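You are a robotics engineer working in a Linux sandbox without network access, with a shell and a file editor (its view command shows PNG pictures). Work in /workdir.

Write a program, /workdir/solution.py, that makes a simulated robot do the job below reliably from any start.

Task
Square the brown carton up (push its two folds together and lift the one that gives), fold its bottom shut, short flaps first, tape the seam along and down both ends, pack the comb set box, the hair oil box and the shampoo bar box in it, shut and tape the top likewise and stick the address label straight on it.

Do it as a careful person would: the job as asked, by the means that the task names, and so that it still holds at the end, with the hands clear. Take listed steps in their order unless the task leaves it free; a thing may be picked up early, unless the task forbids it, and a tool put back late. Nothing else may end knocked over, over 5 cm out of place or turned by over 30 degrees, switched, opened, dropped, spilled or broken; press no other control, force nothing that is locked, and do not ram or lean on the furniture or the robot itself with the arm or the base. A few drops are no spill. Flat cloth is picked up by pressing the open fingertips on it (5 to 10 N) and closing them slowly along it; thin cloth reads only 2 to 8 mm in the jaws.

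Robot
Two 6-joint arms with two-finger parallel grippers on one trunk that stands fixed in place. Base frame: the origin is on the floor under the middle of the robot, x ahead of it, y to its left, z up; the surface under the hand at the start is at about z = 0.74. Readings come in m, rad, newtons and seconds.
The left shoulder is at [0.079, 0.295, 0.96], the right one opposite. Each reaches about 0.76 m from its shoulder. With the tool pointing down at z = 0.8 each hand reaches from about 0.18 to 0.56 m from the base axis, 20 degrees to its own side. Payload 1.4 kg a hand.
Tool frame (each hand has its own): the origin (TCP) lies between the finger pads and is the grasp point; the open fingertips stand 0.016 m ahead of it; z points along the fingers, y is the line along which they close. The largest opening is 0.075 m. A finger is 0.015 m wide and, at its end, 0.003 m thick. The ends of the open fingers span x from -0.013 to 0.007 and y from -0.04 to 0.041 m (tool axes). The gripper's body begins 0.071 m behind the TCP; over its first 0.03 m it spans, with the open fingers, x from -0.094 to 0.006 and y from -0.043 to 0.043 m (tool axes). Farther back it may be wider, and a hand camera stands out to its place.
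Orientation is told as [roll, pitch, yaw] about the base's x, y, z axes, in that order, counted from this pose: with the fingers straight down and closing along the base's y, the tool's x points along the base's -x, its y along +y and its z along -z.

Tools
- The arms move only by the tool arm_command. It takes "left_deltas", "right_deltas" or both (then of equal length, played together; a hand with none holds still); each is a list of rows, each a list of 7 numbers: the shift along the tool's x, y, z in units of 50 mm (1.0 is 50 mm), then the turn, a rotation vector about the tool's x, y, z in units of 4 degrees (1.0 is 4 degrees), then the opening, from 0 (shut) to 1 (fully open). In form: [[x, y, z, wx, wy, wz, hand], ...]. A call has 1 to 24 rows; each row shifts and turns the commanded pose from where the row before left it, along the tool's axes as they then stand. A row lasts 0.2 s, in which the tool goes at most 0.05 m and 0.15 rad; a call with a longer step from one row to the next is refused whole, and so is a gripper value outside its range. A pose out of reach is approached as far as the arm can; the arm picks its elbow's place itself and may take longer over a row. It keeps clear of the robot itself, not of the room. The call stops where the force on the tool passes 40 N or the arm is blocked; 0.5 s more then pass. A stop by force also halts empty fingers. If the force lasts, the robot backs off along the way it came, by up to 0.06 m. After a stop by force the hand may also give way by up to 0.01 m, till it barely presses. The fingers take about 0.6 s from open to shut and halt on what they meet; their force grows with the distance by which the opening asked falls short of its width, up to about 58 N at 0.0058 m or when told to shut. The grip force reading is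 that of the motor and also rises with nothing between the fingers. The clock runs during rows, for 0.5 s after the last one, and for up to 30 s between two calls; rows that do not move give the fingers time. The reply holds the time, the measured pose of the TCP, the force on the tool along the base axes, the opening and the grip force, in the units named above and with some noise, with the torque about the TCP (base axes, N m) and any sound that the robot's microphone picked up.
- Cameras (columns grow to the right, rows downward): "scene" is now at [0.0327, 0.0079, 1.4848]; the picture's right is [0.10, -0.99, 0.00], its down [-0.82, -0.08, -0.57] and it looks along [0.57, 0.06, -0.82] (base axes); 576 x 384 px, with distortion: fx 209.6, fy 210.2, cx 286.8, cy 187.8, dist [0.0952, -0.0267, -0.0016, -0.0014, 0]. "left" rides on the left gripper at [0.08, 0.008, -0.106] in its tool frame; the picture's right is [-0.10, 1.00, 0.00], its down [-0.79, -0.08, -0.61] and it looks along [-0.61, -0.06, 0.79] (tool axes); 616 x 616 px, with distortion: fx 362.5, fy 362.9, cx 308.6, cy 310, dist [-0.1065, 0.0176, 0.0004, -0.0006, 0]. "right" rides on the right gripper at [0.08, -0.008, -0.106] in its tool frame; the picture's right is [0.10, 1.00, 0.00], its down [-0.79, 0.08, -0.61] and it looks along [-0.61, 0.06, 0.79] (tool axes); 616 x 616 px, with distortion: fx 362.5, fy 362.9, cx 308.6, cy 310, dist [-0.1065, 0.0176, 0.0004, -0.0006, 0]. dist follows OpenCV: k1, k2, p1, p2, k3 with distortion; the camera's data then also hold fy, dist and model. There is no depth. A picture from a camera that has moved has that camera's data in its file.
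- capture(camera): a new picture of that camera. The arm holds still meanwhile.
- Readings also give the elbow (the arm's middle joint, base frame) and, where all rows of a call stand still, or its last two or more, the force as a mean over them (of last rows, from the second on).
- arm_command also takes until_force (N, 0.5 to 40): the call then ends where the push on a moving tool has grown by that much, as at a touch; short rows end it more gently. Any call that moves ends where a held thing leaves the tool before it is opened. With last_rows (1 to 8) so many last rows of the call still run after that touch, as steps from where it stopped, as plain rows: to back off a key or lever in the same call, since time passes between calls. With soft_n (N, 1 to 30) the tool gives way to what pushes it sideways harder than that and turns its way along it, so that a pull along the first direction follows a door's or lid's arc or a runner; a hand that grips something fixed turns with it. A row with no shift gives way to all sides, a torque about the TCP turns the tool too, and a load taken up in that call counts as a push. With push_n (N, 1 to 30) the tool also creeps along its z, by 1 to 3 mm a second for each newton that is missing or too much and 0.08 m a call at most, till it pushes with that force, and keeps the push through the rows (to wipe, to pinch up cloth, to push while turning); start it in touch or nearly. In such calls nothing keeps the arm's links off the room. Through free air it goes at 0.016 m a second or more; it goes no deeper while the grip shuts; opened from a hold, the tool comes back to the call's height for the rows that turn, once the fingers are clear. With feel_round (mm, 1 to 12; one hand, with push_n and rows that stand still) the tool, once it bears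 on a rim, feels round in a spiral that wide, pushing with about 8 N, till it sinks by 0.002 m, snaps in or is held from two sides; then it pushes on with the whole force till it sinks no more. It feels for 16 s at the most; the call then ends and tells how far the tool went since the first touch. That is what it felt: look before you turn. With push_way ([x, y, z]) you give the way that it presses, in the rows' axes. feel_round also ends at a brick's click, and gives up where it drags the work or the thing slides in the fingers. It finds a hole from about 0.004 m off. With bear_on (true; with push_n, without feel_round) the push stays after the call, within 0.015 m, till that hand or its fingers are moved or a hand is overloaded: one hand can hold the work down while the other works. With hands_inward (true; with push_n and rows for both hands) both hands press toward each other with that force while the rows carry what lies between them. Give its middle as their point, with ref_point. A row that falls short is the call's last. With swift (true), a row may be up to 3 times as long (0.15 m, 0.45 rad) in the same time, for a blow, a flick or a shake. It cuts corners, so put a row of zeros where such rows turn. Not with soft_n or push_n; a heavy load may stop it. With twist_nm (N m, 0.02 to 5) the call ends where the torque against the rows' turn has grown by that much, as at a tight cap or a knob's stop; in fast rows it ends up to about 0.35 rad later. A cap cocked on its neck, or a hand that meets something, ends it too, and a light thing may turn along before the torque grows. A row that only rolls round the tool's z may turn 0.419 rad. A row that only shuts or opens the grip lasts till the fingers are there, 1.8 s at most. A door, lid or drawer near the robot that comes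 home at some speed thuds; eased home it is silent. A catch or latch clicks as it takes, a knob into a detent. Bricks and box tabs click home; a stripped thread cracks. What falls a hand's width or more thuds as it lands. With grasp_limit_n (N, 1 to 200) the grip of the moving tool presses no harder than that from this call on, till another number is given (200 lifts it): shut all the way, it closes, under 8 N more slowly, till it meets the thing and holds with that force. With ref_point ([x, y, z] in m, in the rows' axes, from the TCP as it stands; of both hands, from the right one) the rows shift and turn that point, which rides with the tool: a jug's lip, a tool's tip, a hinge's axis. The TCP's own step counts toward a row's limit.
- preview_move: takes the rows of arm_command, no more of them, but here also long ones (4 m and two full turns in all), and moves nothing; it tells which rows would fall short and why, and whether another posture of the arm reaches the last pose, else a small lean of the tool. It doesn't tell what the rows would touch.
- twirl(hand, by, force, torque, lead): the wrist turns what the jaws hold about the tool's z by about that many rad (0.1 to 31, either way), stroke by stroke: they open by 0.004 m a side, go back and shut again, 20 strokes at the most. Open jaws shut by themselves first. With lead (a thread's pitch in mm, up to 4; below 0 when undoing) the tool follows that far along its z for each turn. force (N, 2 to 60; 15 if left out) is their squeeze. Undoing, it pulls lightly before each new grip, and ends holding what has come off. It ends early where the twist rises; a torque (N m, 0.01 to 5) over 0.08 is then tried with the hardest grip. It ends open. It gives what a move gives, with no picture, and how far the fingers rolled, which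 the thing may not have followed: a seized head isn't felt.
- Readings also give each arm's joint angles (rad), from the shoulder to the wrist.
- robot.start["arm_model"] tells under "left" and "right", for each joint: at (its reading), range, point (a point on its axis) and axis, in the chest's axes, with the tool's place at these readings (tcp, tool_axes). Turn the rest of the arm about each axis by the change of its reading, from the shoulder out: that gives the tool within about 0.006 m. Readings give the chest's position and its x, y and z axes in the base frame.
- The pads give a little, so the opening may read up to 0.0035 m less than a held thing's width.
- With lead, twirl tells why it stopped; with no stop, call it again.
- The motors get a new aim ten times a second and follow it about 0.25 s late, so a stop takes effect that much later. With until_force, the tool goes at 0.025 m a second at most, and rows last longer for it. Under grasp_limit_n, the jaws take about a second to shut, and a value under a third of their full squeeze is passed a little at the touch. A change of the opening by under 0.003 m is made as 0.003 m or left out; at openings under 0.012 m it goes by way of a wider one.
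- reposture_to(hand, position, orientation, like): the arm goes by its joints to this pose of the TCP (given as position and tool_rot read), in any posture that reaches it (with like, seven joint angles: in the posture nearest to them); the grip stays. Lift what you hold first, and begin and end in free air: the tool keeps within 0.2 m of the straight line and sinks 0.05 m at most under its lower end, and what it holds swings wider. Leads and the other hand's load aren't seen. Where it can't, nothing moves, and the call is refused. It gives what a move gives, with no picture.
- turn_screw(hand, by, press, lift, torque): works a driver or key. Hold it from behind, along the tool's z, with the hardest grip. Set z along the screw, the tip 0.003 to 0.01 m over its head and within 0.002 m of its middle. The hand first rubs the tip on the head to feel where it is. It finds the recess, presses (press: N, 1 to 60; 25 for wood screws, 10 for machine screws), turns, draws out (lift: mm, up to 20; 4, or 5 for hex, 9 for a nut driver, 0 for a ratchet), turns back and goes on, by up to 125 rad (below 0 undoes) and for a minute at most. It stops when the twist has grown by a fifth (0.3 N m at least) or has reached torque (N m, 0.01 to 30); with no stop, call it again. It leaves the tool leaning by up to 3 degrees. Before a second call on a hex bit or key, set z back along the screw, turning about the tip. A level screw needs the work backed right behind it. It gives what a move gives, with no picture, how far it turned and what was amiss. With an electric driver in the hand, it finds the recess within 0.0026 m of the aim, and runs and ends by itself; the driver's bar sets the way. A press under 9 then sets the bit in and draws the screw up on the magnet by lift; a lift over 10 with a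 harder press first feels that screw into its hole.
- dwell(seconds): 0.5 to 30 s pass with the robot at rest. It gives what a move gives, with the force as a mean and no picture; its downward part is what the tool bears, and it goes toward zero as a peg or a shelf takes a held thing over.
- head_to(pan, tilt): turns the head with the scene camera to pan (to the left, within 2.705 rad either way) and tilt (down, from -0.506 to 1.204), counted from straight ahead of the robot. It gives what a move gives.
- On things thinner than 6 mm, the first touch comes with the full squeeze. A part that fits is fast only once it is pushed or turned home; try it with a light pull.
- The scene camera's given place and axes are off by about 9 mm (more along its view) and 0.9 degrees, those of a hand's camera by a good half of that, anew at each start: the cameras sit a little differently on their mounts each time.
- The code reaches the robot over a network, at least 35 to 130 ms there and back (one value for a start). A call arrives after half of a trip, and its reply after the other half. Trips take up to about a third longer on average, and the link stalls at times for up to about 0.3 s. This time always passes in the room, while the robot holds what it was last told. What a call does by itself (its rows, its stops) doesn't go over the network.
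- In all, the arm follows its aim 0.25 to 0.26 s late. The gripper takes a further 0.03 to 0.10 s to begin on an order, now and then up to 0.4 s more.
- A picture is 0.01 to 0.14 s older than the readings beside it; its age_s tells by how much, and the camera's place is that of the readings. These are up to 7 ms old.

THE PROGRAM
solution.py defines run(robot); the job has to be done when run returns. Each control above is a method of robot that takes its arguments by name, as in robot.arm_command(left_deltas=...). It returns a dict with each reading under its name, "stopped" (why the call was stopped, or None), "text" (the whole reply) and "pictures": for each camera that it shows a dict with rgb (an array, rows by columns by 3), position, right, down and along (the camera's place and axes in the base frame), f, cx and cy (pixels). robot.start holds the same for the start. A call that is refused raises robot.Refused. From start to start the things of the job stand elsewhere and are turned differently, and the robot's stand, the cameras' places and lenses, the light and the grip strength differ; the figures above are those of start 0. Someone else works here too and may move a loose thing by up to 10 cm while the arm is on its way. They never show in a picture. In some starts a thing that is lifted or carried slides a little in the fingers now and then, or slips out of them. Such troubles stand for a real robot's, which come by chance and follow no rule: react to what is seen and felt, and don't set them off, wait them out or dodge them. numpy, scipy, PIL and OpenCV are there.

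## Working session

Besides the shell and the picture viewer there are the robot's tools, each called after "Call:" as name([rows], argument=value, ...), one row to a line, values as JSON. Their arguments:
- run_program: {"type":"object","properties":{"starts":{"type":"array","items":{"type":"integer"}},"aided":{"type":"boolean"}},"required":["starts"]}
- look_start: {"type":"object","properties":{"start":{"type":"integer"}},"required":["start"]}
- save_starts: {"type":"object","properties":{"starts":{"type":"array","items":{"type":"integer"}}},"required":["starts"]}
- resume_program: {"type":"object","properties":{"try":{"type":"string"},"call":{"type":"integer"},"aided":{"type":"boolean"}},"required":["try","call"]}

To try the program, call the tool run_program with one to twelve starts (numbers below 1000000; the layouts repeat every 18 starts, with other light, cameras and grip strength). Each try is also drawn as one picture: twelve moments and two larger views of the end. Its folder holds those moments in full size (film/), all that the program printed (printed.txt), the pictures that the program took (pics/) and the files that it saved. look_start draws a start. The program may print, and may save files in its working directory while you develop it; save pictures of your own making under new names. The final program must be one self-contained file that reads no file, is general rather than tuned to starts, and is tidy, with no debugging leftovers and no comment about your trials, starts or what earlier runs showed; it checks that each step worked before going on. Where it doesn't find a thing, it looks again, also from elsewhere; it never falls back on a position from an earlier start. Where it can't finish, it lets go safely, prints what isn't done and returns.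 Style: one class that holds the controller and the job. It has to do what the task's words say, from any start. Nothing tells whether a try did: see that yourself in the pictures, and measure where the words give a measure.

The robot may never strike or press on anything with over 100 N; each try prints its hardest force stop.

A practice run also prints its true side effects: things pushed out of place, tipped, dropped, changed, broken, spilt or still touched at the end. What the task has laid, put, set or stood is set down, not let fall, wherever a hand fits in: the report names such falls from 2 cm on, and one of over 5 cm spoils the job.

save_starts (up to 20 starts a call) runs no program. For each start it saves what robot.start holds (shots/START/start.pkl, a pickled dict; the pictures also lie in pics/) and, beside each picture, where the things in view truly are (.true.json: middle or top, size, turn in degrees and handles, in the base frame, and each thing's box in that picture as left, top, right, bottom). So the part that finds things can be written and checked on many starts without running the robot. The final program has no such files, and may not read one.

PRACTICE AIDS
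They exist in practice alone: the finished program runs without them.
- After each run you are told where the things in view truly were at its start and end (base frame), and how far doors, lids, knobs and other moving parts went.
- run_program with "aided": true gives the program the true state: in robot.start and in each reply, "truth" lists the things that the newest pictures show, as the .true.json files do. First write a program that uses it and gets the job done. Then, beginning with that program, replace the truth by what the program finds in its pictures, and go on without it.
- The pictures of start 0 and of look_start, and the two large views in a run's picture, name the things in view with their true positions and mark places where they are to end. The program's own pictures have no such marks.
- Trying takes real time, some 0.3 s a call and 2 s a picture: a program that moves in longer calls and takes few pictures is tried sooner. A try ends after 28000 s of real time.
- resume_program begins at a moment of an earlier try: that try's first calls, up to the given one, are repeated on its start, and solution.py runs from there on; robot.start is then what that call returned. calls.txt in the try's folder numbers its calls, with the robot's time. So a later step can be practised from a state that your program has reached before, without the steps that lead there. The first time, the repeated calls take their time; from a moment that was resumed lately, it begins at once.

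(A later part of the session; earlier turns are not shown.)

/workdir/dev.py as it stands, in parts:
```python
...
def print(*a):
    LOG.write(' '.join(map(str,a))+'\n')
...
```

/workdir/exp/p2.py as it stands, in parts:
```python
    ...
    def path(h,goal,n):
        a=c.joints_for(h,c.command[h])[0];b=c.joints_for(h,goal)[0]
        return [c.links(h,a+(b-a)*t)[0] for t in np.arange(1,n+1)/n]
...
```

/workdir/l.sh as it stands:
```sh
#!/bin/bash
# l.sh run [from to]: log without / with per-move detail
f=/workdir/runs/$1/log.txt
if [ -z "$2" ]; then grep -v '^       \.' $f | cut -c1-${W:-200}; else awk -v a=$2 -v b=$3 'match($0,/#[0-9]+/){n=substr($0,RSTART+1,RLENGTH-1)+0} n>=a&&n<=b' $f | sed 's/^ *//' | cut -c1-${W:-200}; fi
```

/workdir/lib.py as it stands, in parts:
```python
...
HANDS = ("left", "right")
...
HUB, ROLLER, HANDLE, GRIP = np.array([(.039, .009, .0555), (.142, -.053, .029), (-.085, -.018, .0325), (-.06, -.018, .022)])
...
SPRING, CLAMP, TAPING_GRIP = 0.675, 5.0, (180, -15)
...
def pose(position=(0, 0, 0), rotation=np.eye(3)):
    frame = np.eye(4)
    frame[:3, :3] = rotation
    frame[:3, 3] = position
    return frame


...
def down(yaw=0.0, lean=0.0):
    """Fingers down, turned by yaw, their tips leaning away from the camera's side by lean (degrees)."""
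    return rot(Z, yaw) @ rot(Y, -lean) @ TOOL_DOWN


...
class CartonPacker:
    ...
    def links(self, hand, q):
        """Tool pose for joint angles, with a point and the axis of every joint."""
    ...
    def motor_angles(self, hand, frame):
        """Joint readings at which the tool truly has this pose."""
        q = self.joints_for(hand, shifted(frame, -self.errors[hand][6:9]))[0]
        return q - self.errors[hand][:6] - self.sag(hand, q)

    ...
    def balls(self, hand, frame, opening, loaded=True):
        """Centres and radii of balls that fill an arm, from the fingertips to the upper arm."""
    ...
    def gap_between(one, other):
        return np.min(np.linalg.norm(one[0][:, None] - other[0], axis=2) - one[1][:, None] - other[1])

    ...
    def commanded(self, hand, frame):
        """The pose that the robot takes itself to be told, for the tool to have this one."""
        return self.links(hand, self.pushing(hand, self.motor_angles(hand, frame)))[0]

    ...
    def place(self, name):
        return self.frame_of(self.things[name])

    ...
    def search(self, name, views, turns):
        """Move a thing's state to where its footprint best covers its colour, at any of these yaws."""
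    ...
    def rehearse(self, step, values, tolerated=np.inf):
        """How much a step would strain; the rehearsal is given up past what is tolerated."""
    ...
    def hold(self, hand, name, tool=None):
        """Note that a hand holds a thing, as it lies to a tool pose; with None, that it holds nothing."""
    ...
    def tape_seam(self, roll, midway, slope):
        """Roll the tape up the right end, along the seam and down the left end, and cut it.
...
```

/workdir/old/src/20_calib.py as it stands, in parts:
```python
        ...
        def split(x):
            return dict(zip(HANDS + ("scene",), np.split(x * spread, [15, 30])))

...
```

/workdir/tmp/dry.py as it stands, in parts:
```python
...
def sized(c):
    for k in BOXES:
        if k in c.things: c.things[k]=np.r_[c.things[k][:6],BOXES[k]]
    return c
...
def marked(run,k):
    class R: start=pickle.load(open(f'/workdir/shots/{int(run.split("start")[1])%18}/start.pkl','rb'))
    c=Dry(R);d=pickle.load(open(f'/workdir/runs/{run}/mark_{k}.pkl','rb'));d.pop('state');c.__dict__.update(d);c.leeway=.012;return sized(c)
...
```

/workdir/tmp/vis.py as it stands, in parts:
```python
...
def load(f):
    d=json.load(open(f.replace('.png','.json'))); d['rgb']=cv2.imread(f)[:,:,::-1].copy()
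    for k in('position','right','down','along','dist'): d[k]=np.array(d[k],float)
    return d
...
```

```bash
cd /workdir; W=230 ./l.sh 089_start109 | grep -A6 "DO.*open_up" | head -9; grep -h "would meet the other" runs/0[78]*/log.txt | grep STOP | sed 's/.*STOP //' | awk '{print $1,$3,$(NF-9),$(NF-8),$(NF-7),$(NF-6)}' | sort | uniq -c; grep -l "would meet the other" runs/0[78]*/log.txt
```

```text
 DO #120 open_up(133,) 0.02 along=-0.0474 tilt=20 lean=21 pitch=52.2 swing=5.08 pin=-0.0196 
    glance #126 p54 carton q [0.91] [ 0.482 -0.033] -5.3 [1. 0. 0. 0. 0.] TRUE W=2  off [-2.  2.] 0.7 tilt 0
   #143 STOP open_up+33 None ['left hand out of reach, approached as far as the arm can: row 3 (row 3: the arm would meet the other arm; short by 0.022 m and 0.0 rad)'] {'left': 0.026, 'right': 0.027}
Trouble in trying to square the carton up: the arms were stopped (left hand out of reach, approached as far as the arm can: row 3 (row 3: the arm would meet the other arm).
   #150 REGAIN left
  SEE #154 p57 carton q [0.15, 0.78] [0.493 0.013] -10.8 [39.  0.  0.  0.  0.] TRUE W=40 lb=1 rb=1 off [-3.  2.] 0.2 tilt 0
 DO #154 open_up(133,) 41.09 along=-0.0197 tilt=24.9 lean=24.4 pitch=49.9 swing=8.72 pin=-0.0181 carton-hair oil box=26.1@open_up+40 carton-feeder=13.4@open_up+40 carton-label=1.0@open_up+40 carton-shampoo bar box=0.6@open_up+40
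Trouble in trying to square the carton up: there is no room for it.
  SEE #164 p60 carton q [0.8] [0.492 0.013] -10.7 [39.  0.  0.  0.  0.] TRUE W=40 lb=1 rb=1 off [-4.  2.] 0.3 tilt 0
      1 back_off+13 ['right by 0.024 m and
      1 back_off+3 ['right by 0.009 m and
      1 back_off+6 ['right by 0.005 m and
      1 back_off+6 ['right by 0.018 m and
      1 back_off+6 ['right by 0.02 m and
      1 back_off+6 ['right by 0.025 m and
      1 back_off+6 ['right by 0.026 m and
      1 lead+1 ['right by 0.008 m and
      1 open_up+33 ['left by 0.022 m and
      1 tape_seam+44 ['right by 0.01 m and
      1 tape_seam+46 ['right by 0.008 m and
      1 tape_seam+46 ['right by 0.014 m and
      1 tape_seam+46 ['right by 0.024 m and
      1 tape_seam+46 ['right by 0.034 m and
      1 tape_seam+47 ['left by 0.013 m and
      1 tape_seam+47 ['left by 0.028 m and
runs/074_start16/log.txt
runs/076_start18/log.txt
runs/076_start26/log.txt
runs/076_start27/log.txt
runs/076_start28/log.txt
runs/076_start29/log.txt
runs/076_start31/log.txt
runs/088_start46/log.txt
runs/089_start109/log.txt
```

```bash
cd /workdir; cat > tmp/t21.py <<'EOF'
import sys,re;sys.path.insert(0,'/workdir/tmp');A=sys.argv[1:];sys.argv=['x']
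from dry import *
for run in sorted(glob.glob('/workdir/runs/089_start*'))+sorted(glob.glob('/workdir/runs/078_start*')):
    run=os.path.basename(run);L=open(f'/workdir/runs/{run}/log.txt').read();m=re.search(r'DO #(\d+) open_up\(133,\) [\d.]+ (along.*pin=\S+)',L)
    if not m or run[-3:] in('112','125','143'): continue
    v={k:float(x) for k,x in(p.split('=') for p in m[2].split())}
    c=marked(run,1);c.__dict__.update(pickle.load(open(f'/workdir/runs/{run}/obs_{m[1]}.pkl','rb'))[0]);sized(c)
    G=[];st=c.strain
    def strain(w,m_,cf):
        if w=='arms':
            a=[c.balls(h,c.aim[h],c.opening[h]) for h in HANDS];b=[c.balls(h,c.commanded(h,c.aim[h]),c.opening[h]) for h in HANDS]
            D=np.linalg.norm(b[0][0][:,None]-b[1][0],axis=2)-b[0][1][:,None]-b[1][1]
            G.append((round(1e3*c.gap_between(*b)),round(1e3*c.gap_between(*a)),np.unravel_index(D.argmin(),D.shape)))
    c.strain=strain;c.rehearse(functools.partial(c.open_up,133),v);print(run,min(G),min(g[1] for g in G),list(v.values()))
EOF
python3 tmp/t21.py 2>&1 | tail -22; W=200 ./l.sh 088_start46 | grep -B2 -A2 "other arm" | head -12
```

```text
089_start109 (2, 22, (24, 21)) 21 [-0.0474, 20.0, 21.0, 52.2, 5.08, -0.0196]
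089_start110 (16, 32, (23, 21)) 23 [-0.042, 25.0, 28.0, 48.0, 10.0, -0.02]
089_start111 (16, 28, (23, 21)) 28 [-0.0308, 25.8, 23.4, 46.1, 9.52, -0.0195]
089_start115 (19, 30, (24, 21)) 24 [-0.0307, 25.2, 25.9, 53.1, 5.32, -0.021]
089_start116 (37, 27, (24, 21)) 27 [-0.000301, 23.9, 25.2, 60.4, 7.15, -0.021]
089_start118 (26, 29, (24, 21)) 23 [-0.00197, 25.3, 26.2, 61.0, 4.63, -0.00961]
089_start120 (8, 25, (23, 21)) 22 [-0.026, 25.2, 26.2, 48.6, 11.2, -0.0193]
089_start121 (59, 60, (23, 21)) 60 [0.0444, 24.6, 26.5, 61.0, 34.2, 0.0248]
089_start122 (16, 24, (23, 21)) 24 [-0.0275, 24.7, 22.1, 48.0, 9.61, -0.0193]
     ~#1072 lead+1 heard: rip
     ~#1076 lead+1 heard: rip, rip
   #1077 STOP lead+1 None ['right hand out of reach, approached as far as the arm can: row 7 (row 7: the arm would meet the other arm; short by 0.008 m and 0.017 rad)'] {'left': 0.073, 'right': 0.073}
     ~#1077 lead+1 heard: rip
Trouble in trying to tape the seam: the arms were stopped (right hand out of reach, approached as far as the arm can: row 7 (row 7: the arm would meet the other arm).
   #1078 STOP back_off+3 None ['right hand out of reach, approached as far as the arm can: row 1 (row 1: the arm would meet the other arm; short by 0.009 m and 0.035 rad)'] {'left': 0.006, 'right': 0.
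   #1079 STOP back_off+13 None ["left hand out of reach, approached as far as the arm can: row 1 (row 1: the arm can't take that pose from this posture; short by 0.008 m and 0.0 rad)"] {'left': 0.036,
   #1080 STOP back_off+13 None ['right hand out of reach, approached as far as the arm can: row 1 (row 1: the arm would meet the other arm; short by 0.024 m and 0.017 rad)'] {'left': 0.051, 'right': 0
   #1081 REGAIN right
   #1083 REGAIN left
```

```bash
cd /workdir; cat > tmp/t22.py <<'EOF'
import sys,re;sys.path.insert(0,'/workdir/tmp');A=sys.argv[1:];sys.argv=['x']
from dry import *
def gaps(c,step,v):
    G=[]
    def strain(w,m_,cf):
        if w=='arms':
            t=[c.balls(h,c.aim[h],c.opening[h]) for h in HANDS];b=[c.balls(h,c.commanded(h,c.aim[h]),c.opening[h],False) for h in HANDS];r=[c.balls(h,c.links(h,c.motor_angles(h,c.aim[h]))[0],c.opening[h],False) for h in HANDS]
            G.append([c.gap_between(*x) for x in(t,b,(b[0],r[1]),(r[0],b[1]),r)])
    c.strain=strain;c.rehearse(step,v);return (np.min(G,0)*1e3).round().astype(int)
print('true cc cr rc rr')
for run in sorted(glob.glob('/workdir/runs/089_start*'))+sorted(glob.glob('/workdir/runs/088_start[45]*')):
    run=os.path.basename(run);L=open(f'/workdir/runs/{run}/log.txt').read();out=[]
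    if run[-3:] in('112','125','143'): continue
    for m in re.finditer(r'DO #(\d+) (open_up|tape_seam)\(\S+ [\d.]+ ((?:\w+=\S+ )+)',L):
        v={k:float(x) for k,x in(p.split('=') for p in m[3].split() if '@' not in p)}
        n=max(k for k in[int(re.findall(r'obs_(\d+)',f)[0]) for f in glob.glob(f'/workdir/runs/{run}/obs_*')] if k<=int(m[1]))
        c=marked(run,1);c.__dict__.update(pickle.load(open(f'/workdir/runs/{run}/obs_{n}.pkl','rb'))[0]);c.held=dict(c.held);c.hold('right',None)
        def armed(**v):
            c.hold("right", "gun", c.place("gun") @ pose(GRIP, down(*TAPING_GRIP)));c.tape_seam(6.5,**v)
        out.append((m[2][0],m[1],gaps(c,functools.partial(c.open_up,133) if m[2][0]=='o' else armed,v)))
    print(run,*[f'{a}{b}{g}' for a,b,g in out[:4]])
EOF
python3 tmp/t22.py 2>&1 | tail -22
```

```text
true cc cr rc rr
089_start109 o120[21  2 12  1 12] o154[24  3 16  3 16] o164[26  5 16  5 16] o174[24  5 15  5 15]
089_start110 o122[23 16 27 16 20] t471[ 6 -3  2 -3  2] t1062[ 5 -3  2 -3  2]
089_start111 o101[28 16 25 16 25] t337[5 0 5 0 5] t810[ 5 -2  4 -2  4]
089_start115 o123[24 19 30 15 22] t352[ 4 -9 -2 -9 -2] t915[ 1 -4  3 -4  3]
089_start116 o122[27 37 44 29 32] t350[ 5 -2  4 -2  4] t447[ 6 -1  4 -1  4] t931[ 6 -1  3 -1  3]
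089_start118 o119[23 26 35 17 22] t345[ 7 -7 -1 -7 -1] t810[ 8 -8 -2 -8 -2]
089_start120 o101[22  8 20  8 19] t338[ 6 -1  4 -1  4] t865[ 6 -3  3 -3  3]
089_start121 o122[60 59 59 59 59] t361[5 0 4 0 4] t452[ 5 -1  4 -1  4] t543[ 5 -1  4 -1  4]
089_start122 o103[24 16 24 16 24] t334[5 2 7 2 7] t792[5 2 6 2 6]
Traceback (most recent call last):
  File "/workdir/tmp/t22.py", line 20, in <module>
    out.append((m[2][0],m[1],gaps(c,functools.partial(c.open_up,133) if m[2][0]=='o' else armed,v)))
                             ~~~~^^^^^^^^^^^^^^^^^^^^^^^^^^^^^^^^^^^^^^^^^^^^^^^^^^^^^^^^^^^^^^^^^
  File "/workdir/tmp/t22.py", line 9, in gaps
    c.strain=strain;c.rehearse(step,v);return (np.min(G,0)*1e3).round().astype(int)
                    ~~~~~~~~~~^^^^^^^^
  File "/workdir/lib.py", line 1242, in rehearse
    step(**values)
    ~~~~^^^^^^^^^^
TypeError: CartonPacker.open_up() missing 1 required positional argument: 'pin'
```

```bash
cd /workdir; python3 - <<'EOF'
s=open('tmp/t22.py').read()
s=s.replace("G.append([c.gap_between(*x) for x in(t,b,(b[0],r[1]),(r[0],b[1]),r)])","D=np.linalg.norm(b[0][0][:,None]-b[1][0],axis=2)-b[0][1][:,None]-b[1][1];G.append([D.min(),D[-12:].min(),D[:,-12:].min()]);P.append((D.min(),np.unravel_index(D.argmin(),D.shape)))")
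s=s.replace("    G=[]\n","    G=[];P=[]\n").replace("return (np.min(G,0)*1e3).round().astype(int)","return str((np.min(G,0)*1e3).round().astype(int))+str(min(P)[1])").replace("        n=max(k","        if m[2][0]=='o': v.setdefault('pin',-.02)\n        n=max(k").replace("out[:4]","out[:3]")
open('tmp/t22.py','w').write(s)
EOF
python3 tmp/t22.py 2>&1 | tail -14
```

```text
true cc cr rc rr
089_start109 o120[  2   2 109](24, 21) o154[  3   3 117](23, 21) o164[  5   5 118](23, 21)
089_start110 o122[ 16  16 116](23, 21) t471[ -3  -3 116](23, 2) t1062[ -3  -3 116](23, 2)
089_start111 o101[ 16  16 135](23, 21) t337[  0   0 121](23, 2) t810[ -2  -2 121](23, 2)
089_start115 o123[19 19 97](24, 21) t352[ -9  -9 113](23, 3) t915[-4 -4 96](23, 1)
089_start116 o122[37 37 93](23, 21) t350[ -2  -2 101](23, 6) t447[ -1  -1 103](23, 6)
089_start118 o119[26 26 99](24, 21) t345[ -7  -7 105](23, 4) t810[-8 -8 98](23, 4)
089_start120 o101[  8   8 122](23, 21) t338[ -1  -1 119](23, 3) t865[ -3  -3 115](23, 1)
089_start121 o122[ 59  59 155](23, 21) t361[  0   0 104](23, 3) t452[ -1  -1 103](23, 6)
089_start122 o103[ 16  16 139](23, 21) t334[  2   2 121](23, 3) t792[  2   2 122](23, 3)
088_start43 o122[ 16  16 125](23, 21) t354[ -4  -4 118](23, 3) t848[ -5  -5 118](23, 3)
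088_start46 o121[ 21  21 118](23, 21) t396[ -8  -8 103](23, 4) t1050[-7 -7 92](23, 4)
088_start48 o102[  9   9 121](23, 21) t322[  0   0 120](23, 1) t804[ -2  -2 112](23, 1)
088_start51 o125[  9   9 114](23, 21) t353[ -8  -8 103](23, 4) t842[ -9  -9 102](23, 4)
```

```bash
cd /workdir && ls && wc -l src/*.py
```

```text
b.sh
build.sh
dev.py
exp
final.sh
l.sh
lib.py
log.txt
old
p.sh
pics
runs
shots
solution.py
src
start0
steps.py
tmp
v.sh
   263 src/00_head.py
   248 src/10_motion.py
    75 src/15_travel.py
   126 src/20_calib.py
   263 src/25_things.py
    65 src/30_survey.py
   136 src/35_look.py
   164 src/38_plan.py
   201 src/40_square.py
    82 src/45_flaps.py
   197 src/50_tape.py
   159 src/55_pack.py
   268 src/60_job.py
     4 src/90_run.py
  2251 total
```

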